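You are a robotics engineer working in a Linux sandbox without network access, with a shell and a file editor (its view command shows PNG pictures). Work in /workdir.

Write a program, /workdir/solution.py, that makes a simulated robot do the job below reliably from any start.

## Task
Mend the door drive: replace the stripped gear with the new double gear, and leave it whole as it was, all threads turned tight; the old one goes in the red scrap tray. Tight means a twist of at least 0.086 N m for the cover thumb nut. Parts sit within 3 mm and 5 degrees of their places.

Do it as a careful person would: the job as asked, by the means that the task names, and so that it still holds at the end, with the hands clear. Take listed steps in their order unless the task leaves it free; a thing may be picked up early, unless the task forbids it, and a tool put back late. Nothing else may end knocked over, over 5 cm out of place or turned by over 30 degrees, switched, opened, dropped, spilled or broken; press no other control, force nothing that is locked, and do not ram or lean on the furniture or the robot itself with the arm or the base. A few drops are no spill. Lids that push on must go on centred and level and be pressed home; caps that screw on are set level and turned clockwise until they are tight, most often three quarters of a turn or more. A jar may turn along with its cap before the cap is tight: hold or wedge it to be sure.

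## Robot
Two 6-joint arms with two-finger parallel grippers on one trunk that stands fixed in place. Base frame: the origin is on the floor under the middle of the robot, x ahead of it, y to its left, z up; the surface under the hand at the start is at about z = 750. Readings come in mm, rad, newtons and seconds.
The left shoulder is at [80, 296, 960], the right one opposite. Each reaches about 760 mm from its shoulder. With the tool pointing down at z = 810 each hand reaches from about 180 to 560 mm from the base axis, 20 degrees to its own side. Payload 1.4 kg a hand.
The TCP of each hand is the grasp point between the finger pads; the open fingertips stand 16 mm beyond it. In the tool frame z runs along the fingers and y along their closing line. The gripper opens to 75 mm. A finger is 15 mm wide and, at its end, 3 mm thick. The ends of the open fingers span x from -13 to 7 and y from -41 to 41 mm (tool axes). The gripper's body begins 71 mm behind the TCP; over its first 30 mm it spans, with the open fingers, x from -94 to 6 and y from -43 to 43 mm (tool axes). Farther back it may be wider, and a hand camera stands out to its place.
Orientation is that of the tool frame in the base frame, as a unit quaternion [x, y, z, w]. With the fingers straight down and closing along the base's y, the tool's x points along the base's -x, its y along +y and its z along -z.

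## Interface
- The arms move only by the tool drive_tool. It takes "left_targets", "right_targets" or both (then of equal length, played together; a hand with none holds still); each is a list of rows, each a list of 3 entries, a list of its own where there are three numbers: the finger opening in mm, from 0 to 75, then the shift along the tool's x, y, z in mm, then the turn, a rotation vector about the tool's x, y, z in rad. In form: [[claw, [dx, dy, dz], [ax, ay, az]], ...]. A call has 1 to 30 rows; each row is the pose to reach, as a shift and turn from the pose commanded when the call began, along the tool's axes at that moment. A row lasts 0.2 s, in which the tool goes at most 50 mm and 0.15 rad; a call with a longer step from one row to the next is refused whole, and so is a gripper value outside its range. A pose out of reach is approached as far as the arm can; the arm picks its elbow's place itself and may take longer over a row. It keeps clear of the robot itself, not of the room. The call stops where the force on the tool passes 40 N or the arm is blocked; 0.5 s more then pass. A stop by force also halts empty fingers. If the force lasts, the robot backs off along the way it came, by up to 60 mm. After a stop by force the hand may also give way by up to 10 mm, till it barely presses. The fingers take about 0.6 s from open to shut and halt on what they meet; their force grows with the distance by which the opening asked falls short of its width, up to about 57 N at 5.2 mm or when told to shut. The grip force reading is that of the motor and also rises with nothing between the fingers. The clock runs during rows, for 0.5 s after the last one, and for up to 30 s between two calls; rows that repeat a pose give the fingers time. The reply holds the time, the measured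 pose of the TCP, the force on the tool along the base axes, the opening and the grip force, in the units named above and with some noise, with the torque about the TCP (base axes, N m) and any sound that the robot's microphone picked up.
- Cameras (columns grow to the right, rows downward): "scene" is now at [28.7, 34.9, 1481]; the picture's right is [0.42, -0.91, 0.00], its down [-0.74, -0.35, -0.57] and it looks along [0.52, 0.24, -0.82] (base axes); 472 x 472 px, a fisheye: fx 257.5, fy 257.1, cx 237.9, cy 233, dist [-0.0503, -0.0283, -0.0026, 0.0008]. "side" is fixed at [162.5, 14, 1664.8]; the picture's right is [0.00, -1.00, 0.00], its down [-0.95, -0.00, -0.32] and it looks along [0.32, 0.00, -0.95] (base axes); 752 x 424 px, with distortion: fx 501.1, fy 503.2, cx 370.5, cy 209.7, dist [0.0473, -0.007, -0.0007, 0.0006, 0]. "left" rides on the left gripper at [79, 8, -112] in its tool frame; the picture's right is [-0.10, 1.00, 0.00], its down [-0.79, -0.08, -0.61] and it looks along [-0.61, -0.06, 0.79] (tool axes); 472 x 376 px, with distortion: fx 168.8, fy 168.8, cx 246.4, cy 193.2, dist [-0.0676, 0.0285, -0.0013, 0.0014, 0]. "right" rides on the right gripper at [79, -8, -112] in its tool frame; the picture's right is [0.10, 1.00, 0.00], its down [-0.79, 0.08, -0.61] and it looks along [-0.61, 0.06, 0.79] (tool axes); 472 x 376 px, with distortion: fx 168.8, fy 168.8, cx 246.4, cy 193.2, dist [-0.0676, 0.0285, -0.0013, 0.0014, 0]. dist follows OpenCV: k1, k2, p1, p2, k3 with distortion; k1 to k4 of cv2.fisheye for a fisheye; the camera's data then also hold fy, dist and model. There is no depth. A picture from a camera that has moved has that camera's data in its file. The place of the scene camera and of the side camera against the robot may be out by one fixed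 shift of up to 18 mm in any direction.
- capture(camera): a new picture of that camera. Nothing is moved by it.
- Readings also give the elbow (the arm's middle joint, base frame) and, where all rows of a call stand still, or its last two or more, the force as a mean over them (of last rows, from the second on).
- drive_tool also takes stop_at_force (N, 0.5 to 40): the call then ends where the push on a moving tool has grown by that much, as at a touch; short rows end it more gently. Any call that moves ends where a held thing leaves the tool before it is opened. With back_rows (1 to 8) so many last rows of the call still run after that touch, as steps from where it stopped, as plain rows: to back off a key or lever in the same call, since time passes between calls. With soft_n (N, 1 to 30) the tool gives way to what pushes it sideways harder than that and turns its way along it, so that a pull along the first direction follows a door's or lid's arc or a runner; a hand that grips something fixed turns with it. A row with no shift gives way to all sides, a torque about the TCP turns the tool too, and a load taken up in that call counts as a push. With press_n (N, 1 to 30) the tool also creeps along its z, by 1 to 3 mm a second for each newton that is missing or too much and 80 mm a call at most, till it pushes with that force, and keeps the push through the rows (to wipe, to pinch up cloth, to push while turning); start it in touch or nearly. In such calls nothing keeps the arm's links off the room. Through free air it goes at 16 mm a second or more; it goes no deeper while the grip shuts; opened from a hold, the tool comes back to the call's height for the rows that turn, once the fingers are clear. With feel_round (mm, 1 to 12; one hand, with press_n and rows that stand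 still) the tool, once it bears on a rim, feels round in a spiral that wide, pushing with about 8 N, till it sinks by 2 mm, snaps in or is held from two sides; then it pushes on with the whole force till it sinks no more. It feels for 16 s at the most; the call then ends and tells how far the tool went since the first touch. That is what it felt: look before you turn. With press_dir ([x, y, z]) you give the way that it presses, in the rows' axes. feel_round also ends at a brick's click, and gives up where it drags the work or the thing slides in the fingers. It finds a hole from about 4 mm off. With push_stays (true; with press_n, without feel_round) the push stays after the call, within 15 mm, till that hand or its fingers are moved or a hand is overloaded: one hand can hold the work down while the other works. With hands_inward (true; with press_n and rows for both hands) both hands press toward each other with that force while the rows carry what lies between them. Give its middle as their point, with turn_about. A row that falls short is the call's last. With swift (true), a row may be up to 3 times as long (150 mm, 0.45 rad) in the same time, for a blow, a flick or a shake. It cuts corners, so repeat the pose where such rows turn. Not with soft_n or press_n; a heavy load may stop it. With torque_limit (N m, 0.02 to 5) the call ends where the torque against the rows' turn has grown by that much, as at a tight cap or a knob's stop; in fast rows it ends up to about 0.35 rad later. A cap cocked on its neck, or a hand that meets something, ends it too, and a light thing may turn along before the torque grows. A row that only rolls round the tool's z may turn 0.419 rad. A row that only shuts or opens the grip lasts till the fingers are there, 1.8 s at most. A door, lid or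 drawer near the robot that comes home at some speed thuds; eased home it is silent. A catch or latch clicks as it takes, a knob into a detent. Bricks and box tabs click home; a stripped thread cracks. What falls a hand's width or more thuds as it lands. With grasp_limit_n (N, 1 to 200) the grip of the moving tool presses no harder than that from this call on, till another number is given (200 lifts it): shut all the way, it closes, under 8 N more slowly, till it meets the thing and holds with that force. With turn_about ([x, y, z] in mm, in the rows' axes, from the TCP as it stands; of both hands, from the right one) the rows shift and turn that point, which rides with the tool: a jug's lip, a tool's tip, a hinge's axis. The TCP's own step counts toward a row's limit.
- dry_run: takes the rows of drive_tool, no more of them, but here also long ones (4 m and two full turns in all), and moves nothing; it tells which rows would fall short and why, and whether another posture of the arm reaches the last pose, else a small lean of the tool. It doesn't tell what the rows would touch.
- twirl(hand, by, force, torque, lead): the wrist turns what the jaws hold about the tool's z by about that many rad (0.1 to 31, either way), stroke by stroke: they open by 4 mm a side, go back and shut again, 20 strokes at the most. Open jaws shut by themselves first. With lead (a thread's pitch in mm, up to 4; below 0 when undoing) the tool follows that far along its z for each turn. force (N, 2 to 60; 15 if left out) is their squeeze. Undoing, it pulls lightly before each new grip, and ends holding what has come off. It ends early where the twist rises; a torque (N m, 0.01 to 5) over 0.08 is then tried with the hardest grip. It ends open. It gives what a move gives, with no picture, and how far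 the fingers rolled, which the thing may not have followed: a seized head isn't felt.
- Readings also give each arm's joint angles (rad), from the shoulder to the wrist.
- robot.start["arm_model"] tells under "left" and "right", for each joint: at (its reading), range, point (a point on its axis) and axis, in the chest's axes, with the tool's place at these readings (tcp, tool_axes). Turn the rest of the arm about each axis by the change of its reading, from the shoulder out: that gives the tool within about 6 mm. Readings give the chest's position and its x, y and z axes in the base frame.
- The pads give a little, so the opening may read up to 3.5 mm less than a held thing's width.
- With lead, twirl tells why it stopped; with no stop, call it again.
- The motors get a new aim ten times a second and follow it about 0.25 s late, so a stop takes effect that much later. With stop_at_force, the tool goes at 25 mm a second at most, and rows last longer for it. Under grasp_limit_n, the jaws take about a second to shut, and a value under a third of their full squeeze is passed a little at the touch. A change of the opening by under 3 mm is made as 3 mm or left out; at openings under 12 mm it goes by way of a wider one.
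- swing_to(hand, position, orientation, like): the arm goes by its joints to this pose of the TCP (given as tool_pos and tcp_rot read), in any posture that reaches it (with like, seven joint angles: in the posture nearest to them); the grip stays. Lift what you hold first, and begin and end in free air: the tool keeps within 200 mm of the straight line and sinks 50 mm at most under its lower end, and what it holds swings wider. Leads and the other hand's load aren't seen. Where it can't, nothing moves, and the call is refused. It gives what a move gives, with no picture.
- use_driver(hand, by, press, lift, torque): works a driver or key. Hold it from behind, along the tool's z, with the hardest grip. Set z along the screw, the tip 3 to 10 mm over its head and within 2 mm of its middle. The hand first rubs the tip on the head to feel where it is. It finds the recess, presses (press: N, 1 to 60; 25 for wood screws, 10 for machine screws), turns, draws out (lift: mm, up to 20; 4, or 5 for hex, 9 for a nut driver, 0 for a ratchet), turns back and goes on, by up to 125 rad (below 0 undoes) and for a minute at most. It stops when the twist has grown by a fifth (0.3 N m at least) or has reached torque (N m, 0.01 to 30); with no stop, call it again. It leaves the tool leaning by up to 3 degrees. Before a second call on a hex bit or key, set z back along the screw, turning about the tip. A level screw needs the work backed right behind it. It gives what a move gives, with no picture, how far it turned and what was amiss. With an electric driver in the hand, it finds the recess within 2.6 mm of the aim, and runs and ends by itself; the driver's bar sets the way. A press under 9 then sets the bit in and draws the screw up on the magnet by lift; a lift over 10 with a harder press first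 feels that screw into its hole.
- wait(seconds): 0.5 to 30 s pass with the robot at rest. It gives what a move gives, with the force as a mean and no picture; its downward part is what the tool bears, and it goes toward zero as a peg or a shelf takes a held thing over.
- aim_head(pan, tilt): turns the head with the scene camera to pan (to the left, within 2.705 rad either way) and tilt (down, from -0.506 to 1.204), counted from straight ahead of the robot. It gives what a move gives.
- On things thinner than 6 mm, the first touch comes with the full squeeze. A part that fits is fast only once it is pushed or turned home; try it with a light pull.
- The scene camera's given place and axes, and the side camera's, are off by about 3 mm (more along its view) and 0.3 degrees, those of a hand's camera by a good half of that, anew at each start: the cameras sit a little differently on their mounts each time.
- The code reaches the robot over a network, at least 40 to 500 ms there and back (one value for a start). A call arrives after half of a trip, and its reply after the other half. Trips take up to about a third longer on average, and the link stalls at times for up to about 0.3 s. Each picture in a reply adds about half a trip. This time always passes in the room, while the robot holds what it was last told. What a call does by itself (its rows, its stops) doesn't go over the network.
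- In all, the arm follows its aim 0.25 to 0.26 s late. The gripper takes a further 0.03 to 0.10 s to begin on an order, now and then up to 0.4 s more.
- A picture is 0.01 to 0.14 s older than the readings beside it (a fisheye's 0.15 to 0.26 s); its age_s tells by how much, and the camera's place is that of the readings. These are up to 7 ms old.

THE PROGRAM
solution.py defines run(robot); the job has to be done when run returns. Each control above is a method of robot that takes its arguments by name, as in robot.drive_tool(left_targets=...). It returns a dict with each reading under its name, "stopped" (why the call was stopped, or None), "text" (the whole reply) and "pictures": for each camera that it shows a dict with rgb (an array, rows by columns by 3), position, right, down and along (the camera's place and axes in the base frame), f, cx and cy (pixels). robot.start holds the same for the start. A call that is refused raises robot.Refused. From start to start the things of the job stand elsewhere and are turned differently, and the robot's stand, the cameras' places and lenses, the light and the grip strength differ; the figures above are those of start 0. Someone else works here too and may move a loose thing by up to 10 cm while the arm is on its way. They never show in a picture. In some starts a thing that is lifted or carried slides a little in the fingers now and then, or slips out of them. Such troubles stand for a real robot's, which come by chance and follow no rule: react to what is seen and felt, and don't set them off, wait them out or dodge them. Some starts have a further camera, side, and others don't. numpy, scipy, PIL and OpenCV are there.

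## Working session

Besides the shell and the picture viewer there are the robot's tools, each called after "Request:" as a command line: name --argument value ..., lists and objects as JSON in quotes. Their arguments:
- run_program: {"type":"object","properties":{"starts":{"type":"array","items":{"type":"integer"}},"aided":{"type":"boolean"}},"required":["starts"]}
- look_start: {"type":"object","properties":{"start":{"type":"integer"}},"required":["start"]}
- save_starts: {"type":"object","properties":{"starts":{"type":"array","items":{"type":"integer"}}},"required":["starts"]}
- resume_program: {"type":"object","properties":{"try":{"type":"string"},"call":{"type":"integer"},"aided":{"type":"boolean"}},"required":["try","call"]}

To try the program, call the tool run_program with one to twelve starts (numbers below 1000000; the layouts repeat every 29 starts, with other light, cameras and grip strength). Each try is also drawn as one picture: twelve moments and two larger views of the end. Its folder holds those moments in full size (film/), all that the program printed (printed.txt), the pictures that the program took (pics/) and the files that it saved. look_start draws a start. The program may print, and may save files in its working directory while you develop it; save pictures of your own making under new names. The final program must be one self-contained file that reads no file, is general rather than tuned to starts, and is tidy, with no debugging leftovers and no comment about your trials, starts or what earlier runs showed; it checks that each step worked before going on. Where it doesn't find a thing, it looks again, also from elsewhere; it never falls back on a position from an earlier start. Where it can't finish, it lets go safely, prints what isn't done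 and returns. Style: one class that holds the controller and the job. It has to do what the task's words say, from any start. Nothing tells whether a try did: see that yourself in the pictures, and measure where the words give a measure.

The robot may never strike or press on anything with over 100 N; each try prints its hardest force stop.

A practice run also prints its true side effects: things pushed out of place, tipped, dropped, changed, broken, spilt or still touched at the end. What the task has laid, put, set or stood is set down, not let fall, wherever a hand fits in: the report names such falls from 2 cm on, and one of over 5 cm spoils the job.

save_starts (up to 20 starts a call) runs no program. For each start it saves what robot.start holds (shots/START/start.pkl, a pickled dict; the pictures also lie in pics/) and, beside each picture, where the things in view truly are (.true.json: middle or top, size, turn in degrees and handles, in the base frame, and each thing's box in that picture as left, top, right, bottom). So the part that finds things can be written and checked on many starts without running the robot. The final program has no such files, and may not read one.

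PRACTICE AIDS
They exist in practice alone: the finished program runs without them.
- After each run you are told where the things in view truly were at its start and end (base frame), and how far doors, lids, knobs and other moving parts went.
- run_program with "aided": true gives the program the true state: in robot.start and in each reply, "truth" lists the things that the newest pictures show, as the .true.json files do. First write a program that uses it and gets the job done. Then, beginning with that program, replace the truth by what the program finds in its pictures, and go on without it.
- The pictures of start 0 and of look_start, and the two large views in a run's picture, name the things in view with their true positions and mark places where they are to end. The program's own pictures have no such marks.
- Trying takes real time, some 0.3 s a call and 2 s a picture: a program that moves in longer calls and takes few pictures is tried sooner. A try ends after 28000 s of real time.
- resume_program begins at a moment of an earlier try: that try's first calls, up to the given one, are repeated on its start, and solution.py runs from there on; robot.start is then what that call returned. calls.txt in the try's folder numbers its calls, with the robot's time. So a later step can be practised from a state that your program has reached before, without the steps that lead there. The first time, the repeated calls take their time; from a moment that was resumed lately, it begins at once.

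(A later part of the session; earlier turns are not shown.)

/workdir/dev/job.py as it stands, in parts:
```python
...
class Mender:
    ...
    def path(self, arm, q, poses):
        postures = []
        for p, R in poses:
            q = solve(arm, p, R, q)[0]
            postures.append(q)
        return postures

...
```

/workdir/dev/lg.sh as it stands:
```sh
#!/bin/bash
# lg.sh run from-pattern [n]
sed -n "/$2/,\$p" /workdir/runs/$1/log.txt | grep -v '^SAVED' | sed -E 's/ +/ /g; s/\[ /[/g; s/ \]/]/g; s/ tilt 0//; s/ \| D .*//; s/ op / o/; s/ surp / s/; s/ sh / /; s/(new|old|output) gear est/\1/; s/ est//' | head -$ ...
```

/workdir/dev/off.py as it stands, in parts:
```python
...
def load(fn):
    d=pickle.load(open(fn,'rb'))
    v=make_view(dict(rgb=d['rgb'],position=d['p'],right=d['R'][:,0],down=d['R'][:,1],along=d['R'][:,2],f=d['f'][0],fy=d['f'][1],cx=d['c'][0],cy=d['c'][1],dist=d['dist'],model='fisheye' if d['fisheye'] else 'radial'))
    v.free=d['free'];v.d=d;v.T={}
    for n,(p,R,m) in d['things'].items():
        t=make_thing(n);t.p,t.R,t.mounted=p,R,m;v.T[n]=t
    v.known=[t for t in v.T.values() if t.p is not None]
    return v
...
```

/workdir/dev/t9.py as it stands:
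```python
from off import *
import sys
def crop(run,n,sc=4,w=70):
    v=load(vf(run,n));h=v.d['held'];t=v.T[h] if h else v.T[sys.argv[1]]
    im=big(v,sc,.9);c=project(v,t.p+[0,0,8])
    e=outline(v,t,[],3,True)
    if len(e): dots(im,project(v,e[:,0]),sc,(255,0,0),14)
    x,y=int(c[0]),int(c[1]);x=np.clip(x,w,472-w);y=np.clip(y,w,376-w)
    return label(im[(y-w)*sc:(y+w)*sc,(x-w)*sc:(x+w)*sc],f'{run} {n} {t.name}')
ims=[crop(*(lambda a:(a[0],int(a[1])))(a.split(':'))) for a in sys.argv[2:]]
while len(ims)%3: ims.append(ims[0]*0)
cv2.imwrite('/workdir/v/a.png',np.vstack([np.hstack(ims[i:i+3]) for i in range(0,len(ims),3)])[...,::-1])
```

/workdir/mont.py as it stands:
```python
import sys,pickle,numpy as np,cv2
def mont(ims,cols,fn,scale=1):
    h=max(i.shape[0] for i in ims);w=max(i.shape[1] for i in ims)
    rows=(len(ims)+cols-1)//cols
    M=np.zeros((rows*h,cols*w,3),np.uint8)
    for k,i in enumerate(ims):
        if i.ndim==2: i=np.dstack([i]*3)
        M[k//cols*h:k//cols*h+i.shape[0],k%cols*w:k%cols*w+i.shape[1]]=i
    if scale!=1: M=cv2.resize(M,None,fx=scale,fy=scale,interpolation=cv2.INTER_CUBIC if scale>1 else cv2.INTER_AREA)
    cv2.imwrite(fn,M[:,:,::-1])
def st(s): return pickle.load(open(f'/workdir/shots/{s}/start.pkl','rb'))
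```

View /workdir/v/a.png

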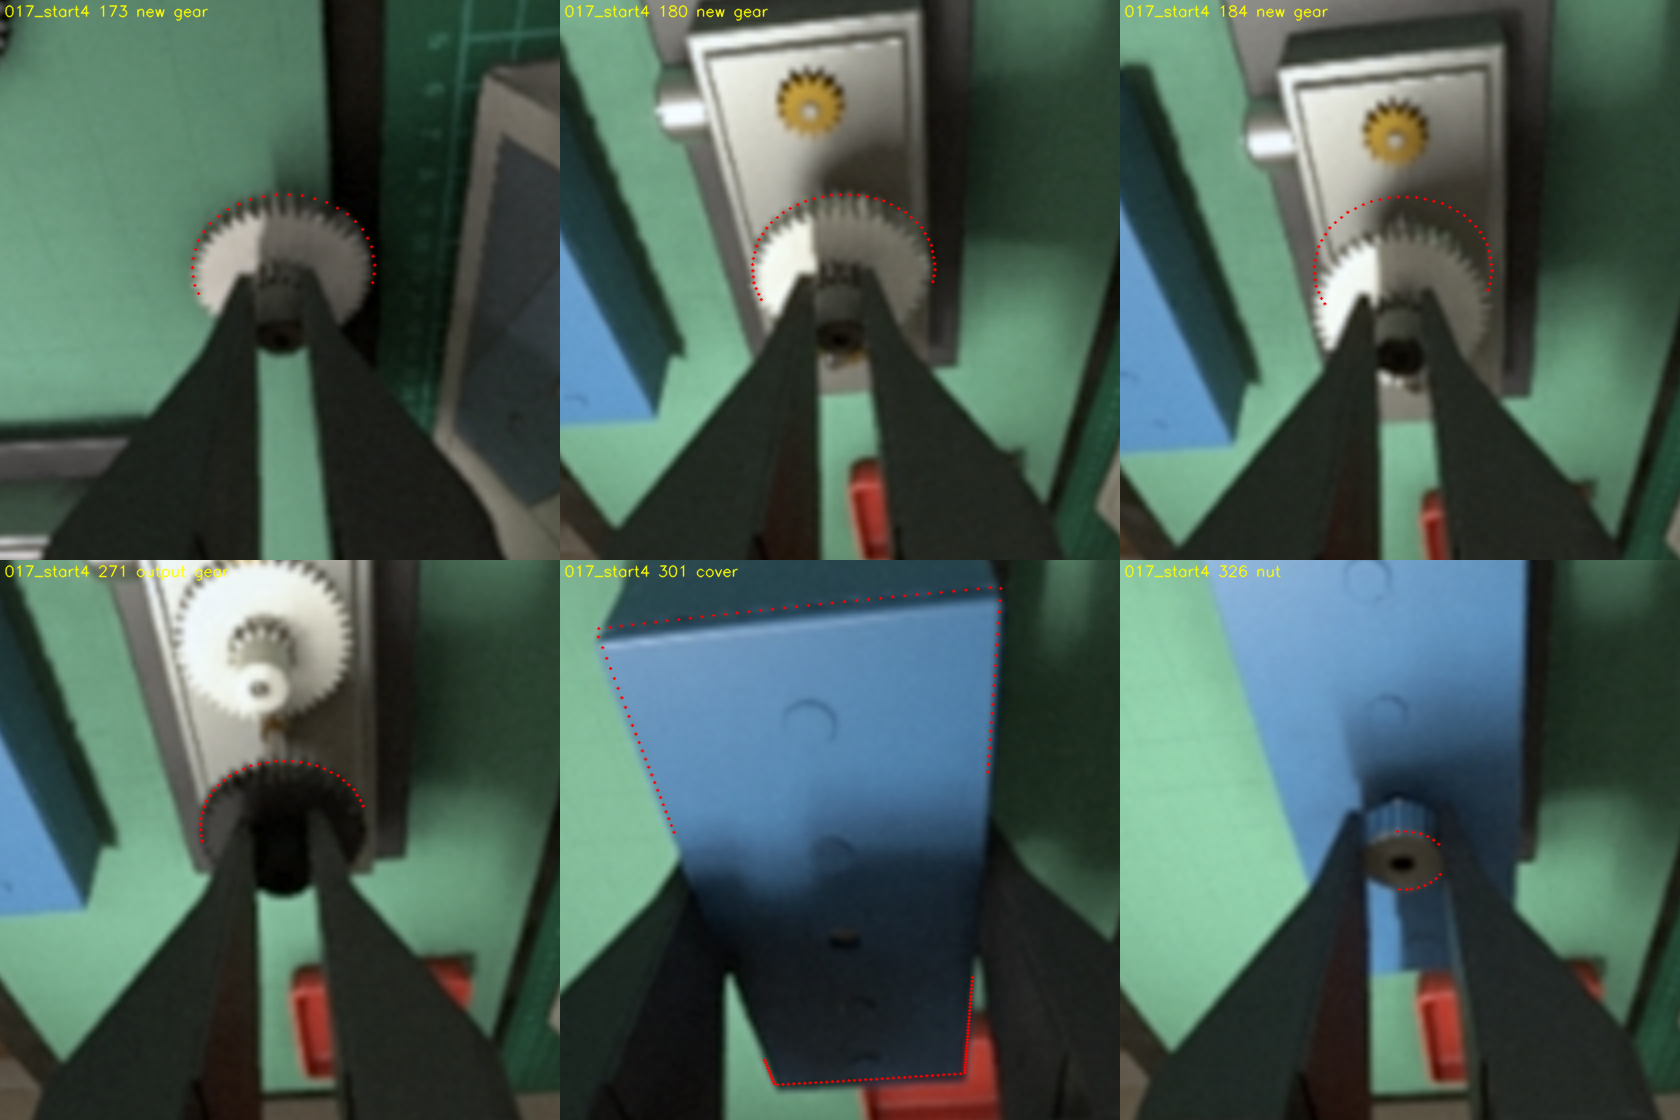

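```bash
cd /workdir; dev/lg.sh 017_start8 '== screw the nut' 40 200; dev/lg.sh 017_start19 '== fit the cover' 120 175
```

```text
===== screw the nut tight
246 468s close_in G [-48.9 -68.5 32.5] h -0.12 s[0. -0.1 1.] 0.85 0.81 o37.7 | nut [-47.5 -67.8 -1.8] 0.1 true [-46.7 -65.1 -0.5] -107
 spot True nut [-45.6 -67. -2.3] 0.1 true [-46.7 -65.1 -0.5] -107 
 spot True nut [-48.1 -67.2 0.1] 0.1 true [-46.7 -65.1 -0.5] -107 248 close_in G [-48.4 -67.7 16.4] o37.7
 spot True nut [-47.8 -67.8 -1.2] 0.1 true [-46.7 -65.1 -0.5] -107 250 close_in G [-49.9 -67.7 7.8] o37.7
 spot False nut [-47.8 -67.9 -1.2] -7.3 true [-46. -64.3 0.5] -117 tilt 3 252 grasp G [-50.3 -67.6 6.5] o16.6
254 479s thread_on G [-4.4 25.9 103.9] h -0.00 s[-0.1 -1.4 0.2] 0.98 0.97 o16.6 | nut [-2. 25.9 96.1] -0.2 true [-1.4 28.3 93.5] -110 tilt 3
256 481s thread_on G [-3.6 28.1 90.1] h 0.00 s[-0.1 0.2 0.2] 0.98 0.98 o16.6 | nut [-1.2 28.1 82.3] 0.0 true [-0.7 30.4 79.5] -110 tilt 3
259 484s thread_on G [-1.6 30.3 85.8] h 0.00 s[-0.3 2.3 0.6] 0.98 0.96 o16.6 | nut [0.9 30.4 78.1] 0.2 true [1.4 32.5 75.5] -109 tilt 3
 gauge [1.8 -0.1 -2.1]
261 487s thread_on G [-7.7 28.5 86.] h 0.00 s[-0.2 0.2 -0.1] 0.99 0.99 o16.6 | nut [-3.4 28.4 76.2] 0.2 true [-4.9 30.4 76.5] -109 tilt 3
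264 490s thread_on G [-5.7 27.4 81.4] h 0.00 s[0.1 -0.1 -0.3] 0.99 0.99 o16.6 | nut [-1.4 27.3 71.5] 0.1 true [-2.8 29.7 71.5] -109
 STOP 265 stopped in row 10 (left hand): the held thing left the tool; the commanded pose is now the measured one
 TEXT 265 stopped in row 10 (left hand): the held thing left the tool; the commanded pose is now the measured one
Traceback (most recent call last):
 File "/workdir/dev/rec.py", line 81, in g
 try: f()
 ~^^
 File "/workdir/dev/job.py", line 1211, in screw_nut_on
 heading, last = self.turn_nut(arm, yaw_of(nut.R), first, push=2), last + 0.3
 ~~~~~~~~~~~~~^^^^^^^^^^^^^^^^^^^^^^^^^^^^^^^^^^^
 File "/workdir/dev/rec.py", line 71, in turn_nut
 r=super().turn_nut(arm,a,b,*x,**k);log(' turn %.2f>%.2f got %.2f tw %.3f lag'%(a,b,r,arm.twist),(arm.aim-arm.q)*1e3,'op',arm.opening,'rise %.1f'%c.nut.rise);return r
 File "/workdir/dev/job.py", line 1151, in turn_nut
 if self.follow(arm, self.path(arm, arm.q, poses), **options):
 ~~~~~~~~~~~^^^^^^^^^^^^^^^^^^^^^^^^^^^^^^^^^^^^^^^^^^^^^^
 File "/workdir/dev/job.py", line 665, in follow
 return self.send(arm, aims + aims[-1:], **options)
 ~~~~~~~~~^^^^^^^^^^^^^^^^^^^^^^^^^^^^^^^^^^
 File "/workdir/dev/rec.py", line 67, in send
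 try: return super().send(arm,aims,**o)
 ~~~~~~~~~~~~^^^^^^^^^^^^^^
 File "/workdir/dev/job.py", line 652, in send
 thing, arm.held, arm.held.p = arm.held, None, None
 ^^^^^^^^^^
AttributeError: 'NoneType' object has no attribute 'p' and no __dict__ for setting new attributes

===== fit the cover
227 388s close_in G [3.6 -68.7 49.7] h 0.03 s[1. 1. 1.] 0.68 0.67 o74.5 | cover [4.1 -69.9 -5.3] 1.5 true [68. -96. 0.] 3
 spot False cover [4.1 -69.9 -5.3] 1.5 true [68. -96. 0.] 3 
 spot True cover [68.4 -93.5 -0.] 2.8 true [68. -96. 0.] 3 
233 406s overlook G [70.4 -95.9 99.6] h 0.01 s[3.3 -1.7 1.2] 0.81 0.86 o74.5 | cover [68.4 -93.5 -0.] 2.8 true [68. -96. 0.] 3
 spot True cover [74. -99.4 -1.8] 3.5 true [68. -96. 0.] 3 
235 407s close_in G [71.8 -95.7 47.8] h 0.06 s[-1.4 3.9 -4.5] 0.88 0.84 o74.5 | cover [74. -99.4 -1.8] 3.5 true [68. -96. 0.] 3
 spot True cover [75.1 -98.1 -6.7] 3.0 true [68. -96. 0.] 3 
 spot True cover [74.8 -99.8 -6.9] 2.7 true [68. -96. 0.] 3 237 close_in G [75.4 -98. 22.7] o74.5
 spot True cover [74.6 -100.7 -6.9] 2.4 true [68. -96. 0.] 3 239 close_in G [73.9 -100.1 10.6] o74.5
 spot True cover [75.2 -101.9 -7.1] 2.8 true [68. -97. 0.] 3 241 grasp G [73.7 -101.4 8.] o54.0
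243 420s thread_on G [-1.9 19.8 73.5] h -0.01 s[0.7 -2.2 -0.7] 1.00 1.00 o53.6 | cover [-0.5 19.4 58.5] -0.2 true [-2. 23. 54.] -1 tilt 3
245 422s thread_on G [-2.2 22.4 65.3] h -0.01 s[0.3 0.3 1.1] 1.00 1.00 o53.6 | cover [-0.7 21.9 50.2] -0.0 true [-2. 25. 46.] 0 tilt 3
248 426s thread_on G [-3.9 24.4 65.3] h -0.00 s[-2.7 2.1 0.7] 1.00 1.00 o53.6 | cover [-2.4 24.2 50.3] 0.1 true [-4. 27. 46.] 0 tilt 2
 gauge [-0. 0. -5.8]
250 427s thread_on G [-0.8 26.7 65.2] h -0.01 s[-0. -0. -0.4] 1.00 1.00 o53.6 | cover [0.8 26.6 44.3] 0.0 true [-1. 29. 46.] 0 tilt 2
252 429s thread_on G [-2.2 23.1 65.] h -0.00 s[0.1 0.4 -0.1] 1.00 1.00 o53.6 | cover [-0.7 22.8 44.2] 0.2 true [-2. 26. 46.] 0 tilt 2
255 432s thread_on G [-0.2 24.3 64.7] h -0.00 s[0.1 -0.1 0.3] 1.00 1.00 o53.6 | cover [1.3 24.2 43.9] 0.2 true [0. 27. 46.] 0 tilt 2
257 435s thread_on G [-1.3 22.7 64.7] h -0.00 s[-0.4 0. -0.3] 1.00 1.00 o53.6 | cover [0.1 22.4 43.8] 0.1 true [-1. 25. 46.] 0 tilt 2
260 438s thread_on G [1. 24.8 64.4] h -0.00 s[0.2 0.1 0.2] 1.00 1.00 o53.6 | cover [2.5 24.7 43.6] 0.1 true [1. 27. 46.] 0 tilt 2
262 440s thread_on G [-1.1 23.3 64.3] h -0.00 s[-0. -0.1 -0.3] 1.00 1.00 o53.6 | cover [0.3 23. 43.5] 0.2 true [-1. 26. 46.] 0 tilt 2
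265 444s thread_on G [-0.4 23.7 64.2] h -0.00 s[0.6 -0.2 -0.1] 1.00 1.00 o53.6 | cover [1.1 23.5 43.4] 0.2 true [-1. 26. 46.] 0 tilt 2
268 449s thread_on G [-0.7 23.8 64.1] h -0.00 s[-0.1 0. 0.1] 1.00 1.00 o53.6 | cover [0.8 23.6 43.3] 0.2 true [-1. 26. 46.] 0 tilt 2
271 452s thread_on G [-0.8 24.7 64.] h -0.00 s[-0.3 0.4 0.1] 1.00 1.00 o53.6 | cover [0.7 24.5 43.1] 0.1 true [-1. 27. 46.] 0 tilt 2
274 455s thread_on G [-1.2 24.2 63.9] h -0.00 s[-0.4 0. 0.2] 1.00 1.00 o53.6 | cover [0.4 24. 43.1] 0.1 true [-1. 26. 46.] 0 tilt 2
277 458s thread_on G [-0.8 24.1 63.8] h -0.00 s[-0. 0.1 -0.1] 1.00 1.00 o53.6 | cover [0.7 23.9 43.] 0.2 true [-1. 26. 46.] 0 tilt 2
280 461s thread_on G [-1.4 22.7 63.8] h -0.00 s[0.5 -0.3 0.1] 0.99 1.00 o53.6 | cover [0.1 22.5 42.9] 0.1 true [-1. 25. 46.] 0 tilt 2
283 465s thread_on G [-0. 23.8 63.7] h -0.00 s[-0.4 0.3 -0.2] 1.00 1.00 o53.6 | cover [1.5 23.6 42.8] 0.1 true [0. 26. 46.] 0 tilt 2
286 468s thread_on G [-0.6 22.3 63.6] h -0.00 s[0.1 0. -0.1] 0.99 1.00 o53.6 | cover [0.8 22.1 42.7] 0.1 true [-1. 25. 46.] 0 tilt 2
289 472s thread_on G [-1.1 24. 63.4] h -0.00 s[0.4 -0.7 -0.2] 1.00 1.00 o53.6 | cover [0.4 23.8 42.6] 0.3 true [-1. 26. 46.] 0 tilt 2
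 spot True tray [206.2 66.3 -0.] -1.0 true [205. 62. 0.] 0 
292 478s lay_aside G [4.5 -80.8 37.6] h -0.00 s[-0.7 0.2 -0.9] 0.69 0.52 o53.6 | cover [5.7 -81. 16.7] 0.2 true [4. -77. 25.] 0 tilt 3
 set_down 293 lag -3.8 Fz 1.5 z 2.1
 set_down 294 lag -0.8 Fz -1.7 z 1.2
 set_down 295 lag -1.9 Fz 0.0 z -3.9
 set_down 296 lag 0.2 Fz 2.6 z -5.8
 set_down 297 lag 2.4 Fz 3.8 z -7.6
 set_down 298 lag 6.0 Fz 4.7 z -8.0
301 489s lay_aside G [7.9 -79. 42.6] h -0.01 s[1. -1.3 -0.5] 0.70 0.38 o74.9 | cover [9.5 -79. 0.] 0.0 true [9. -74. 0.] 0
 spot True cover [12.6 -76.9 -5.4] -0.0 true [9. -74. 0.] 0 
303 491s close_in G [12.8 -76.1 51.9] h -0.00 s[1.5 1.2 2.1] 0.74 0.39 o74.9 | cover [12.6 -76.9 -5.4] -0.0 true [9. -74. 0.] 0
 spot True cover [14.2 -75.9 -4.] 0.0 true [9. -74. 0.] 0 
 spot True cover [14.6 -78.5 -4.3] -0.6 true [9. -74. 0.] 0 305 close_in G [14.1 -77.4 24.2] o74.9
 spot True cover [14.5 -79.4 -4.4] -1.0 true [9. -74. 0.] 0 307 close_in G [14.2 -78.7 12.8] o74.9
 spot True cover [14.6 -80.6 -4.2] -0.1 true [9. -76. 0.] 0 309 grasp G [12.5 -80.8 9.5] o54.0
311 503s thread_on G [-2.2 24.9 75.1] h -0.00 s[0.6 1. -0.5] 0.98 0.96 o53.6 | cover [-0.2 24.9 61.5] 0.3 true [-4. 25. 59.] 0 tilt 1
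313 504s thread_on G [-3. 24.8 61.8] h -0.00 s[-2. 1.1 -0.5] 0.97 0.94 o53.6 | cover [-1. 24.9 48.1] 0.5 true [-5. 25. 46.] 0 tilt 1
316 507s thread_on G [-2.6 24.9 53.2] h -0.00 s[-1. 1. 1.3] 0.99 0.98 o53.6 | cover [-0.5 25. 39.5] 0.4 true [-4. 25. 37.] 0
 gauge [0. 0. 5.]
318 509s thread_on G [-1.7 25.5 53.2] h -0.00 s[-0.2 -0.1 0.1] 0.98 0.96 o53.6 | cover [0.4 25.6 44.5] 0.4 true [-4. 26. 37.] 0
320 512s thread_on G [-1.2 25.3 53.2] h -0.00 s[-0. -0.1 0.] 0.99 0.98 o53.6 | cover [0.9 25.5 44.5] 0.3 true [-3. 26. 37.] 0
322 514s thread_on G [-1.3 25.1 53.3] h -0.00 s[-0. -0. -0.1] 0.99 0.98 o53.6 | cover [0.8 25.4 44.5] 0.4 true [-3. 26. 37.] 0
325 518s thread_on G [-1.7 23.9 49.3] h -0.00 s[-0.3 -0. -0.1] 0.99 0.98 o53.6 | cover [0.4 24.1 40.5] 0.4 true [-3. 25. 33.] 0
327 520s work_home G [-1.6 23.8 49.2] h -0.00 s[1.5 -1.6 0.7] 1.00 1.00 o53.6 | cover [0.4 24. 40.5] 0.4 true [-3. 25. 33.] 0
329 521s work_home G [-1.5 24.2 49.2] h 0.01 s[0.8 -0.4 -0.3] 0.99 0.98 o53.6 | cover [0.6 24.4 40.5] 1.0 true [-3. 25. 33.] 0
331 523s work_home G [-1.3 24.6 49.3] h -0.00 s[-0.1 -0.5 -0.1] 0.98 0.96 o53.6 | cover [0.8 24.8 40.6] 0.3 true [-3. 26. 33.] 0
333 525s work_home G [-1.4 24.6 49.3] h -0.00 s[0.3 -0.5 -0.4] 0.99 0.98 o53.6 | cover [0.8 24.9 40.6] 0.4 true [-3. 26. 33.] 0
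335 527s work_home G [-1.4 24.3 49.5] h -0.00 s[-2.3 2.1 0.5] 1.00 1.00 o53.6 | cover [0.6 24.5 40.8] 0.4 true [-3. 26. 33.] 0
337 529s work_home G [-1.3 24.1 49.4] h -0.00 s[0. -0.1 -0.3] 1.00 1.00 o53.6 | cover [0.8 24.3 40.7] 0.4 true [-3. 25. 33.] 0
339 531s work_home G [-1.4 24.3 49.4] h -0.00 s[1.8 -1.6 0.4] 1.00 1.00 o53.6 | cover [0.6 24.4 40.7] 0.4 true [-3. 26. 33.] 0 tilt 1
341 533s work_home G [-1.3 24. 49.2] h -0.00 s[-1.3 1.1 -0.4] 0.99 0.98 o53.6 | cover [0.8 24.2 40.5] 0.5 true [-3. 25. 33.] 0
343 537s draw_off G [-2. 22.5 89.9] h -0.00 s[1.5 -1.4 -1.1] 0.99 0.98 o53.6 | cover [-0. 22.6 81.2] 0.3 true [-4. 25. 74.] 0 tilt 1
 spot True tray [206.3 66.3 -0.] -1.2 true [205. 62. 0.] 0 
346 541s lay_aside G [2.7 -81.2 28.2] h -0.02 s[-2.1 0.2 0.6] 0.72 0.61 o53.6 | cover [4.8 -81.1 19.5] -0.8 true [2. -77. 16.] -1 tilt 2
 set_down 347 lag -0.6 Fz 0.4 z 5.4
 set_down 348 lag 2.1 Fz 4.5 z 4.1
 set_down 349 lag 5.9 Fz 7.0 z 3.9
352 549s lay_aside G [7.3 -77.6 41.8] h -0.00 s[1.9 -0.6 -1.] 0.76 0.54 o74.9 | cover [9.4 -77.8 0.] -0.3 true [7. -83. 0.] 0
 spot True cover [11.3 -85.7 -5.3] 0.5 true [7. -83. 0.] 0 
354 551s close_in G [10.3 -83.8 47.3] h 0.01 s[-0.6 1.2 -0.1] 0.85 0.65 o74.9 | cover [11.3 -85.7 -5.3] 0.5 true [7. -83. 0.] 0
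 spot True cover [11.4 -85.7 -5.9] 0.5 true [7. -83. 0.] 0 
 spot True cover [11.1 -87.6 -5.8] 0.0 true [7. -83. 0.] 0 356 close_in G [10.5 -86.2 21.7] o74.9
 spot True cover [11. -88.6 -5.6] -0.5 true [7. -83. 0.] 0 358 close_in G [10.4 -87.3 11.1] o74.9
 spot True cover [10.4 -88.7 -5.2] 0.3 true [7. -84. 0.] 0 360 grasp G [10.9 -89. 9.3] o54.0
 STOP 361 stopped in row 6 (left hand): the held thing left the tool; the commanded pose is now the measured one
 TEXT 361 stopped in row 6 (left hand): the held thing left the tool; the commanded pose is now the measured one
Traceback (most recent call last):
 File "/workdir/dev/rec.py", line 81, in g
 try: f()
 ~^^
 File "/workdir/dev/job.py", line 1283, in <lambda>
 ("fit the cover", lambda: self.put_on(self.cover, COVER_PLACE)),
 ~~~~~~~~~~~^^^^^^^^^^^^^^^^^^^^^^^^^
 File "/workdir/dev/job.py", line 1096, in put_on
 if self.held_right(arm, yaw) and self.thread_on(arm, yaw):
 ~~~~~~~~~~~~~~^^^^^^^^^^
 File "/workdir/dev/job.py", line 1019, in thread_on
 go(arm, *self.carry_pose(arm, np.r_[self.seat(thing)[:2], thing.perch + above], yaw))
 ~~^^^^^^^^^^^^^^^^^^^^^^^^^^^^^^^^^^^^^^^^^^^^^^^^^^^^^^^^^^^^^^^^^^^^^^^^^^^^^^^^^^^
 File "/workdir/dev/job.py", line 710, in travel
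 raise Trouble(f"the {arm.name} arm was stopped on its way: {stopped}")
job.Trouble: the left arm was stopped on its way: stopped in row 6 (left hand): the held thing left the tool; the commanded pose is now the measured one

 spot True tray [206.4 66.8 -0.] -0.7 true [205. 62. 0.] 0 
```

```bash
cd /workdir/runs/017_start8; ls . film | head -40; tail -5 calls.txt | cut -c1-400; cd /workdir/dev; python - <<'E'
from off import *
m=pickle.load(open('/workdir/runs/017_start8/moves.pkl','rb'))
for x in m[-8:]: print(x[0],x[2],x[3],len(x[6]),'F',x[8],'T',x[9],x[10],x[11])
m=pickle.load(open('/workdir/runs/017_start19/moves.pkl','rb'))
for x in m[-4:]: print(x[0],x[2],x[3],len(x[6]),'F',x[8],'T',x[9],x[10],x[11])
E
```

```text
.:
calls.txt
film
film.png
log.txt
moves.pkl
pics
printed.txt
solution.py
state_0.pkl
state_1.pkl
state_2.pkl
state_3.pkl
state_4.pkl
state_5.pkl
state_6.pkl
state_7.pkl
state_8.pkl
views

film:
00_0s.png
01_19s.png
02_53s.png
03_92s.png
04_131s.png
05_170s.png
06_212s.png
07_249s.png
08_295s.png
09_330s.png
10_412s.png
11_494s.png
261 486.8 s capture
262 488.8 s drive_tool
263 490.0 s drive_tool
264 490.3 s capture
265 493.8 s drive_tool
253 follow travel 14 F [-3.5, 1.2, -0.2] T [0.0, 0.02, 0.02] 26.6 16.6
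255 follow move 4 F [-0.5, -0.6, 2.0] T [0.05, 0.04, 0.03] 26.3 16.6
257 thread_on put_on 5 F [3.1, -0.9, 8.6] T [-0.01, 0.08, -0.02] 26.9 16.6
258 press_on thread_on 2 F [2.6, -1.6, 9.7] T [0.03, 0.11, -0.03] 26.4 16.6
260 thread_on put_on 5 F [2.8, -0.1, 7.4] T [-0.04, 0.07, -0.01] 26.9 16.6
262 thread_on put_on 5 F [0.2, -0.6, 3.5] T [0.05, 0.01, 0.02] 27.8 16.8
263 press_on thread_on 2 F [-0.1, 1.1, 4.7] T [-0.01, 0.02, 0.02] 26.5 16.6
265 follow turn_nut 16 F [0.7, -0.2, 0.3] T [-0.09, 0.05, 0.01] 0.1 0.7
355 follow move 7 F [1.5, -0.7, 1.3] T [0.09, 0.01, 0.0] 0.2 74.9
357 follow move 4 F [0.3, 0.2, 1.1] T [0.08, 0.02, -0.05] 0.1 74.9
359 squeeze grasp 3 F [0.2, 2.0, 1.8] T [-0.07, -0.08, -0.03] 16.0 54.0
361 follow travel 20 F [-2.4, 2.2, -0.6] T [-0.04, 0.0, 0.07] 0.0 36.0
```

View /workdir/runs/017_start8/film.png

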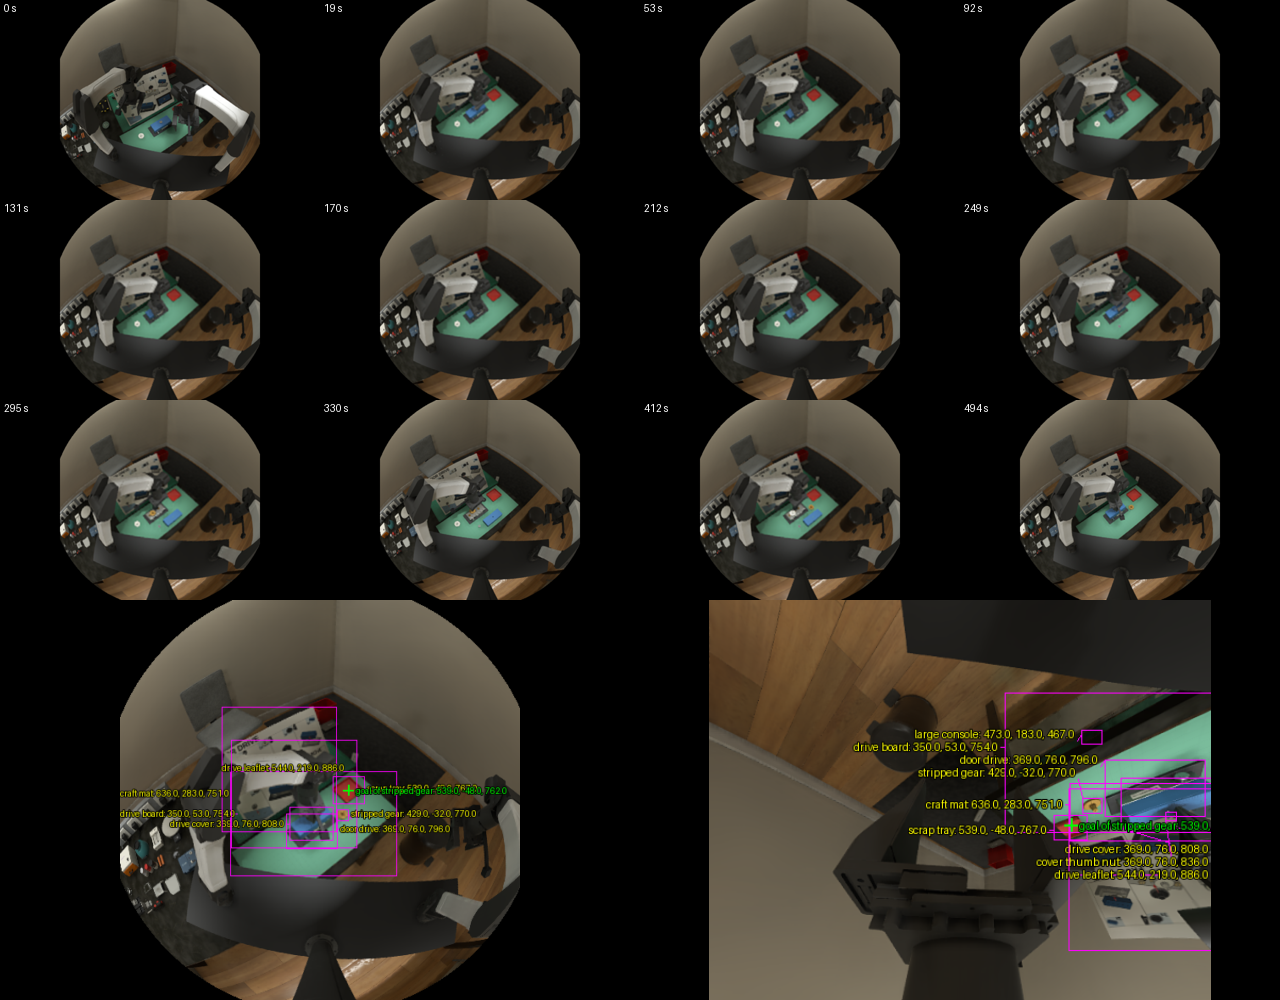

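```bash
cd /workdir; grep -E '^(19[0-9]|2[0-9][0-9]|3[0-4][0-9]) .*(thread_on|work_home)' runs/017_start19/log.txt | sed -E 's/ +/ /g; s/\[ /[/g; s/ \]/]/g' | awk -F'|' '{split($1,a," "); print a[1],a[3],$2,$3}' | cut -c1-150
```

```text
191 work_home  new gear est [-24.1 23.6 36.3] -0.5 true [-29. 25. 36.5] 103 tilt 1   D [0.9 23.1] -0.4 [-4. 25.] 0.0
203 thread_on  output gear est [2.1 20.4 97.4] -0.5 true [-4. 24. 99.] 13 tilt 0   D [0.8 23.3] -0.3 [-4. 25.] 0.0
205 thread_on  output gear est [2. 21.2 83.3] -0.6 true [-3. 25. 84.] 13 tilt 1   D [0.8 23.2] -0.3 [-4. 25.] 0.0
208 thread_on  output gear est [-0.9 26.6 75.] 0.1 true [-6. 30. 76.] 14 tilt 1   D [0.8 23.2] -0.2 [-4. 25.] 0.0
210 thread_on  output gear est [0. 23.5 75.9] -0.2 true [-5. 27. 76.] 14 tilt 1   D [0.8 23.] -0.2 [-4. 25.] 0.0
212 thread_on  output gear est [0.3 23.2 75.9] -0.2 true [-4. 27. 76.] 14 tilt 1   D [0.8 23.] -0.3 [-4. 25.] 0.0
214 thread_on  output gear est [0.2 22.9 75.7] 0.1 true [-4. 27. 76.] 14 tilt 1   D [0.8 23.] -0.3 [-4. 25.] 0.0
216 thread_on  output gear est [2. 23.9 75.8] 0.0 true [-3. 28. 76.] 14 tilt 1   D [0.8 22.9] -0.3 [-4. 25.] 0.0
219 thread_on  output gear est [0.8 20.8 66.7] -0.1 true [-4. 25. 67.] 14 tilt 1   D [0.8 22.9] -0.3 [-4. 25.] 0.0
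221 work_home  output gear est [0.9 23. 66.7] -0.1 true [-4. 25. 67.] 13 tilt 1   D [0.8 22.9] -0.2 [-4. 25.] 0.0
223 work_home  output gear est [0.9 24.2 42.5] -0.1 true [-4. 25. 43.] 13 tilt 2   D [0.8 22.9] -0.2 [-4. 25.] 0.0
243 thread_on  cover est [-0.5 19.4 58.5] -0.2 true [-2. 23. 54.] -1 tilt 3   D [0.7 23.5] -0.2 [-4. 25.] 0.0
245 thread_on  cover est [-0.7 21.9 50.2] -0.0 true [-2. 25. 46.] 0 tilt 3   D [0.7 23.5] -0.2 [-4. 25.] 0.0
248 thread_on  cover est [-2.4 24.2 50.3] 0.1 true [-4. 27. 46.] 0 tilt 2   D [0.7 23.5] -0.2 [-4. 25.] 0.0
250 thread_on  cover est [0.8 26.6 44.3] 0.0 true [-1. 29. 46.] 0 tilt 2   D [0.7 23.5] -0.2 [-4. 25.] 0.0
252 thread_on  cover est [-0.7 22.8 44.2] 0.2 true [-2. 26. 46.] 0 tilt 2   D [0.7 23.5] -0.2 [-4. 25.] 0.0
255 thread_on  cover est [1.3 24.2 43.9] 0.2 true [0. 27. 46.] 0 tilt 2   D [0.7 23.6] -0.2 [-4. 25.] 0.0
257 thread_on  cover est [0.1 22.4 43.8] 0.1 true [-1. 25. 46.] 0 tilt 2   D [0.7 23.6] -0.2 [-4. 25.] 0.0
260 thread_on  cover est [2.5 24.7 43.6] 0.1 true [1. 27. 46.] 0 tilt 2   D [0.7 23.6] -0.2 [-4. 25.] 0.0
262 thread_on  cover est [0.3 23. 43.5] 0.2 true [-1. 26. 46.] 0 tilt 2   D [0.7 23.6] -0.2 [-4. 25.] 0.0
265 thread_on  cover est [1.1 23.5 43.4] 0.2 true [-1. 26. 46.] 0 tilt 2   D [0.7 23.6] -0.2 [-4. 25.] 0.0
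268 thread_on  cover est [0.8 23.6 43.3] 0.2 true [-1. 26. 46.] 0 tilt 2   D [0.7 23.7] -0.2 [-4. 25.] 0.0
271 thread_on  cover est [0.7 24.5 43.1] 0.1 true [-1. 27. 46.] 0 tilt 2   D [0.7 23.7] -0.2 [-4. 25.] 0.0
274 thread_on  cover est [0.4 24. 43.1] 0.1 true [-1. 26. 46.] 0 tilt 2   D [0.8 23.7] -0.2 [-4. 25.] 0.0
277 thread_on  cover est [0.7 23.9 43.] 0.2 true [-1. 26. 46.] 0 tilt 2   D [0.8 23.7] -0.2 [-4. 25.] 0.0
280 thread_on  cover est [0.1 22.5 42.9] 0.1 true [-1. 25. 46.] 0 tilt 2   D [0.7 23.7] -0.2 [-4. 25.] 0.0
283 thread_on  cover est [1.5 23.6 42.8] 0.1 true [0. 26. 46.] 0 tilt 2   D [0.7 23.7] -0.2 [-4. 25.] 0.0
286 thread_on  cover est [0.8 22.1 42.7] 0.1 true [-1. 25. 46.] 0 tilt 2   D [0.7 23.8] -0.2 [-4. 25.] 0.0
289 thread_on  cover est [0.4 23.8 42.6] 0.3 true [-1. 26. 46.] 0 tilt 2   D [0.7 23.8] -0.2 [-4. 25.] 0.0
311 thread_on  cover est [-0.2 24.9 61.5] 0.3 true [-4. 25. 59.] 0 tilt 1   D [0.6 25.3] 0.3 [-4. 25.] 0.0
313 thread_on  cover est [-1. 24.9 48.1] 0.5 true [-5. 25. 46.] 0 tilt 1   D [0.6 25.2] 0.2 [-4. 25.] 0.0
316 thread_on  cover est [-0.5 25. 39.5] 0.4 true [-4. 25. 37.] 0 tilt 0   D [0.6 25.] 0.0 [-4. 25.] 0.0
318 thread_on  cover est [0.4 25.6 44.5] 0.4 true [-4. 26. 37.] 0 tilt 0   D [0.6 24.9] -0.0 [-4. 25.] 0.0
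320 thread_on  cover est [0.9 25.5 44.5] 0.3 true [-3. 26. 37.] 0 tilt 0   D [0.6 24.8] -0.0 [-4. 25.] 0.0
322 thread_on  cover est [0.8 25.4 44.5] 0.4 true [-3. 26. 37.] 0 tilt 0   D [0.6 24.8] -0.0 [-4. 25.] 0.0
325 thread_on  cover est [0.4 24.1 40.5] 0.4 true [-3. 25. 33.] 0 tilt 0   D [0.6 24.6] -0.1 [-4. 25.] 0.0
327 work_home  cover est [0.4 24. 40.5] 0.4 true [-3. 25. 33.] 0 tilt 0   D [0.6 24.6] -0.1 [-4. 25.] 0.0
329 work_home  cover est [0.6 24.4 40.5] 1.0 true [-3. 25. 33.] 0 tilt 0   D [0.6 24.5] -0.1 [-4. 25.] 0.0
331 work_home  cover est [0.8 24.8 40.6] 0.3 true [-3. 26. 33.] 0 tilt 0   D [0.6 24.5] -0.1 [-4. 25.] 0.0
333 work_home  cover est [0.8 24.9 40.6] 0.4 true [-3. 26. 33.] 0 tilt 0   D [0.6 24.3] -0.1 [-4. 25.] 0.0
335 work_home  cover est [0.6 24.5 40.8] 0.4 true [-3. 26. 33.] 0 tilt 0   D [0.6 24.3] -0.1 [-4. 25.] 0.0
337 work_home  cover est [0.8 24.3 40.7] 0.4 true [-3. 25. 33.] 0 tilt 0   D [0.6 24.2] -0.1 [-4. 25.] 0.0
339 work_home  cover est [0.6 24.4 40.7] 0.4 true [-3. 26. 33.] 0 tilt 1   D [0.6 24.2] -0.2 [-4. 25.] 0.0
341 work_home  cover est [0.8 24.2 40.5] 0.5 true [-3. 25. 33.] 0 tilt 0   D [0.6 24.1] -0.1 [-4. 25.] 0.0
```

```bash
cd /workdir/dev; python t9.py 'cover' 017_start19:241 017_start19:248 017_start19:289 017_start19:309 017_start19:316 017_start19:327; cat t8.py
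```

```text
from off import *
import os
# true part position in camera-derived tool frame, per hold episode
for run in sorted(glob.glob('/workdir/runs/014_*')):
    last=None;row=''
    for fn in sorted(glob.glob(run+'/views/*')):
        d=pickle.load(open(fn,'rb'));name=d.get('held')
        if 'head' in fn: continue
        if name!=last:
            if row: print(os.path.basename(run)[4:],last,row)
            row='';last=name;prev=None
        if not name: continue
        tool=d['R']@d['eye'][1].T;p=d['p']-tool@d['eye'][0]
        P,yaw,tilt=d['truth'][name];P=P-d['truth']['drive'][0]*[1,1,0]+d['things']['drive'][0]
        e=P-(p+tool@d['hold'][0]);kind=os.path.basename(fn)[5:-4]
        if kind!=prev: row+=' %s%s t%s o%.1f;'%(kind[:4],np.round(e,1),tilt,d['opening'])
        prev=kind
```

View /workdir/v/a.png

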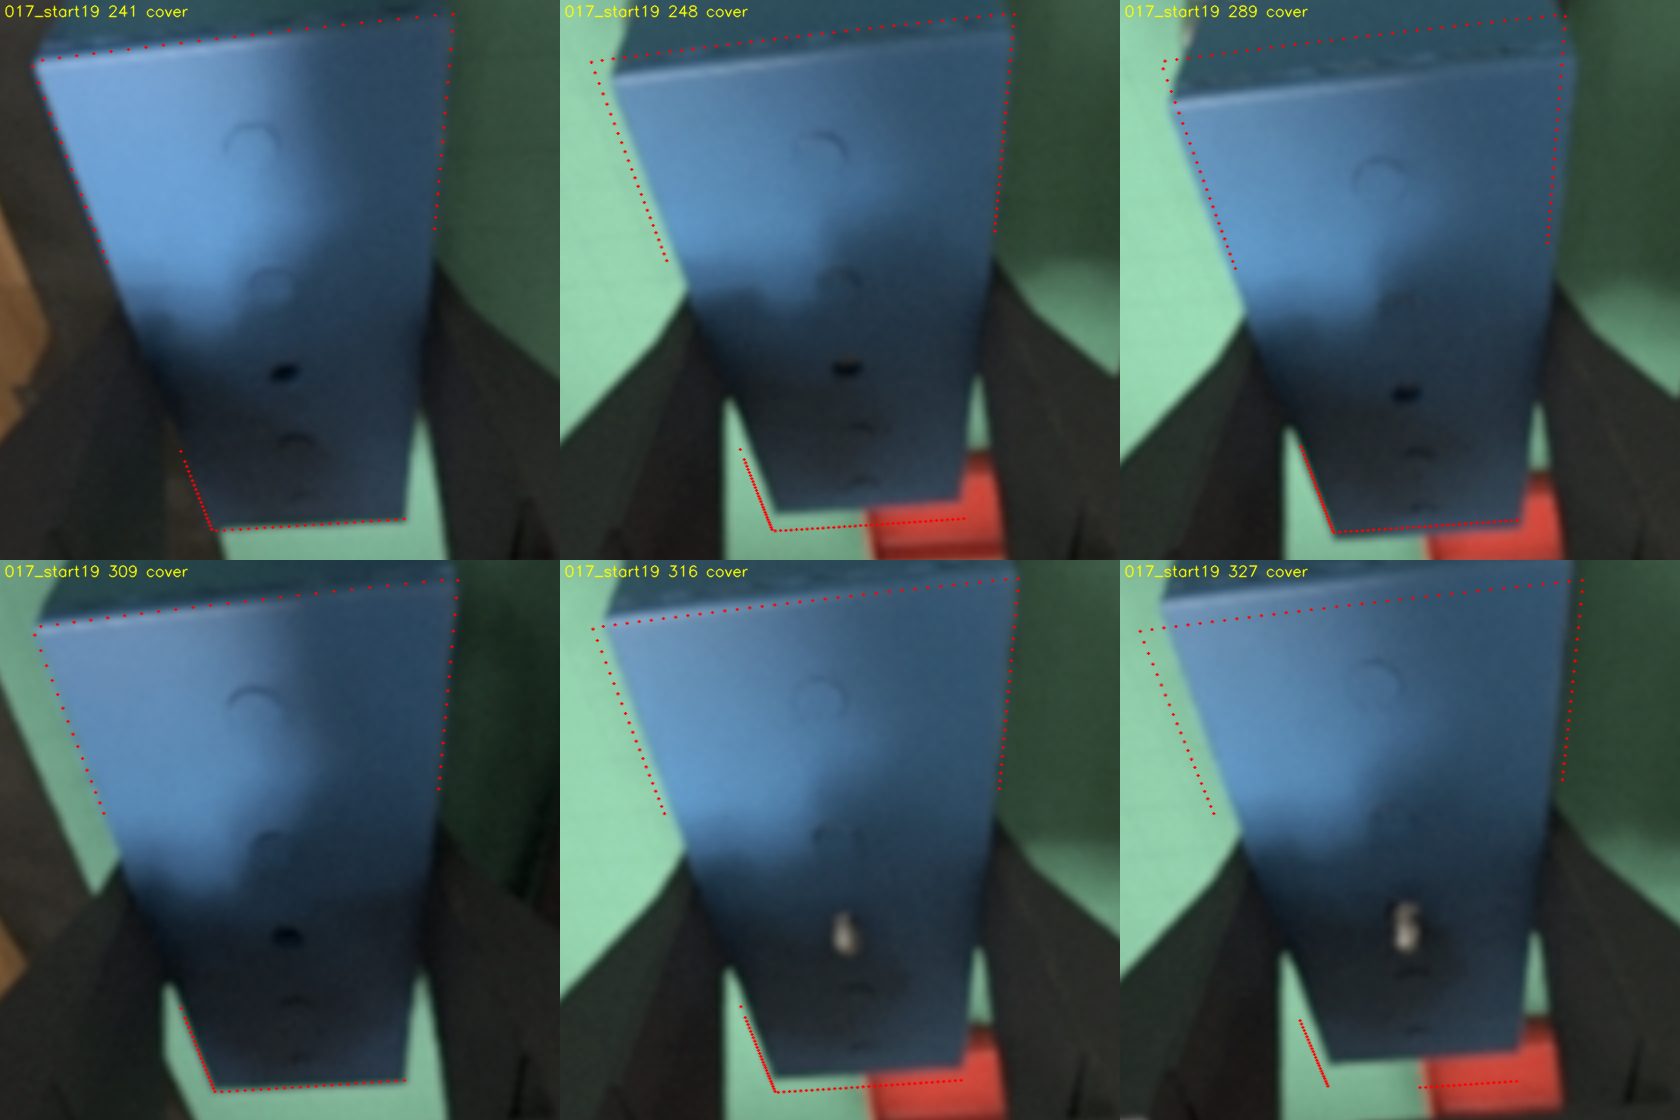

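```bash
cd /workdir/dev; cat > t10.py <<'E'
from off import *
import os
for run in sorted(glob.glob('/workdir/runs/01[4-7]_*')):
    last=None;row=''
    for fn in sorted(glob.glob(run+'/views/*'))+[None]:
        if fn and 'head' in fn: continue
        d=pickle.load(open(fn,'rb')) if fn else {};name=d.get('held')
        if name!=last:
            if row: print(os.path.basename(run)[:3],os.path.basename(run)[9:],last[:3],row[:150])
            row='';last=name;prev=None;hold=d.get('hold')
        if not name: continue
        tool=d['R']@d['eye'][1].T;p=d['p']-tool@d['eye'][0]
        P,yaw,tilt=d['truth'][name];P=P-d['truth']['drive'][0]*[1,1,0]+d['things']['drive'][0]
        e=P-(p+tool@hold[0]);kind=os.path.basename(fn)[5:-4]
        if prev is None or np.abs(e-prev)[[0,2]].max()>2: row+=' %s%s(%.0f,%.0f)t%s'%(kind[:2],os.path.basename(fn)[1:4],e[0],e[2],tilt);prev=e
E
python t10.py | awk '{n=NF; big=0; for(i=4;i<=NF;i++){split($i,a,/[(,)]/); if(a[2]>2||a[2]<-2||a[3]>2||a[3]<-2) big=1}; tot++; if(big||NF>4) print} END{print tot}'
```

```text
014 0 nut  dr090(1,0)t1 se098(5,-1)t1
014 0 cov  dr111(0,-1)t1 se114(0,4)t1
014 0 out  dr135(-0,0)t1 se140(-1,-2)t3
014 0 old  dr159(-1,0)t0 se162(2,1)t1
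014 1 nut  dr088(2,-1)t0 se092(1,1)t1
014 1 cov  dr109(-0,-0)t1 se112(1,4)t1
014 1 out  dr133(-0,-0)t0 se136(3,-1)t2 se138(6,-2)t1
014 1 old  dr153(-0,0)t0 se156(10,-1)t2 se158(1,4)t2 se160(9,-0)t0
014 1 new  th175(4,-6)t1 se208(5,-4)t3
014 10 nut  dr092(1,-1)t0 se096(2,1)t1 se100(4,1)t1
014 10 cov  dr113(0,-1)t1 se117(-2,6)t2
014 10 out  dr139(-0,-1)t1 se142(3,-0)t1 se146(5,0)t1
014 10 old  dr161(-1,-0)t0 se164(1,2)t1
014 10 new  th184(5,-3)t1 se219(4,-1)t2
014 10 new  th239(3,-2)t1
014 10 cov  th298(3,-3)t1
014 10 cov  th343(-1,5)t1 th349(-1,3)t2
014 13 nut  dr090(2,-1)t1 se094(-7,7)t1 se096(-1,3)t5
014 13 cov  dr113(1,0)t1 se116(1,4)t1 se118(-2,5)t0
014 13 out  dr133(0,-0)t1 se136(-12,11)t5 se139(-15,10)t5 se141(-16,13)t5
014 13 old  dr154(-0,0)t0 se159(1,2)t0
014 16 nut  dr095(0,-0)t1 se099(4,-0)t0
014 16 cov  dr120(0,0)t0 se123(8,-7)t1 se125(-20,0)t7 se127(-1,5)t3
014 16 out  dr140(-1,-0)t1 se143(2,-2)t3
014 16 old  dr162(-1,-0)t1 se165(-3,5)t1
014 16 new  se191(5,0)t1 se195(7,1)t0
014 18 nut  dr107(-1,-3)t85 se111(16,-4)t85
014 18 cov  dr136(0,-0)t0 se139(-1,7)t1 se141(-0,4)t2
014 18 out  dr156(0,0)t1 se159(3,-1)t1
014 18 old  dr176(-0,0)t0 se183(2,2)t0
014 18 new  th201(6,-8)t4
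014 18 out  th295(-1,1)t1 se356(3,-1)t2
014 18 out  th376(-1,1)t1 se437(2,0)t2
014 22 nut  dr092(1,-0)t1 se098(3,1)t1
014 22 cov  dr116(1,-0)t1 se119(2,4)t1 se121(1,6)t1
014 22 out  dr143(1,-0)t1 se150(12,0)t0
014 22 old  dr163(0,0)t0 se170(2,2)t0
014 28 cov  dr112(-0,0)t0 se115(0,4)t1 se117(0,1)t1
014 28 out  dr132(-0,-5)t2
014 28 old  dr159(-0,-0)t0 se162(5,-3)t1 se164(-0,3)t0
014 28 new  th177(4,-1)t1 se210(3,-4)t5
014 3 nut  dr097(0,-1)t2 se103(4,-1)t1
014 3 cov  dr118(1,-0)t0 se121(2,3)t1
014 3 out  dr142(-0,-1)t1 se145(4,-1)t1 se147(-3,-1)t0 se149(0,-0)t0
014 3 old  dr162(-0,-1)t0 se165(1,3)t1
014 3 new  th202(3,-1)t1 se235(7,1)t8
014 3 new  th258(3,-1)t0 se291(6,1)t9
014 5 nut  dr094(2,-1)t3 se098(-21,0)t1 se100(-12,0)t1 se102(4,1)t1
014 5 cov  dr115(1,-0)t1 se118(1,4)t1 se120(1,6)t1
014 5 out  dr139(-0,0)t2 se142(4,2)t2
014 5 old  dr159(-0,-0)t0 se162(-2,3)t1
014 5 new  th181(3,-2)t1 th207(5,-2)t10 se214(5,4)t12 se216(8,-1)t13
014 5 out  th275(2,-2)t0 wo285(2,-7)t1 wo287(2,-2)t1
014 9 nut  dr090(1,2)t1 se094(-1,3)t0
014 9 cov  dr111(-0,0)t1 se114(-2,5)t1
014 9 out  dr135(-0,-0)t1 se142(2,-1)t2
014 9 old  dr155(1,-0)t0 se158(1,2)t4
014 9 new  th181(3,-2)t1
014 9 out  th232(-1,1)t1 se287(1,-0)t1
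017 17 nut  dr088(2,-1)t1 la092(-2,0)t0
017 17 cov  dr109(0,0)t1 la112(0,3)t1
017 17 out  dr132(-0,-0)t1 la135(-0,2)t2
017 19 nut  dr092(1,-1)t0 la096(4,-2)t3
017 19 cov  dr112(-0,0)t1 la115(1,4)t1
017 19 out  dr136(-1,1)t2 la139(3,-1)t2
017 19 old  dr156(-1,0)t0 la159(2,2)t0
017 19 new  th179(3,-2)t1
017 19 cov  th243(3,-4)t3 th289(3,-2)t2 la292(3,3)t3
017 19 cov  th311(1,-2)t1 la346(2,1)t2
017 4 nut  dr090(2,-1)t0 la094(-1,1)t1
017 4 cov  dr112(0,-0)t1 la115(1,4)t1
017 4 new  th175(4,-3)t0 th184(7,-4)t12 th188(9,-3)t26
017 4 new  th236(3,-2)t0
017 8 nut  dr088(1,-2)t0 la092(-1,4)t1
017 8 cov  dr110(-0,0)t1 la113(-2,4)t1
017 8 nut  th254(4,-3)t3
98
```

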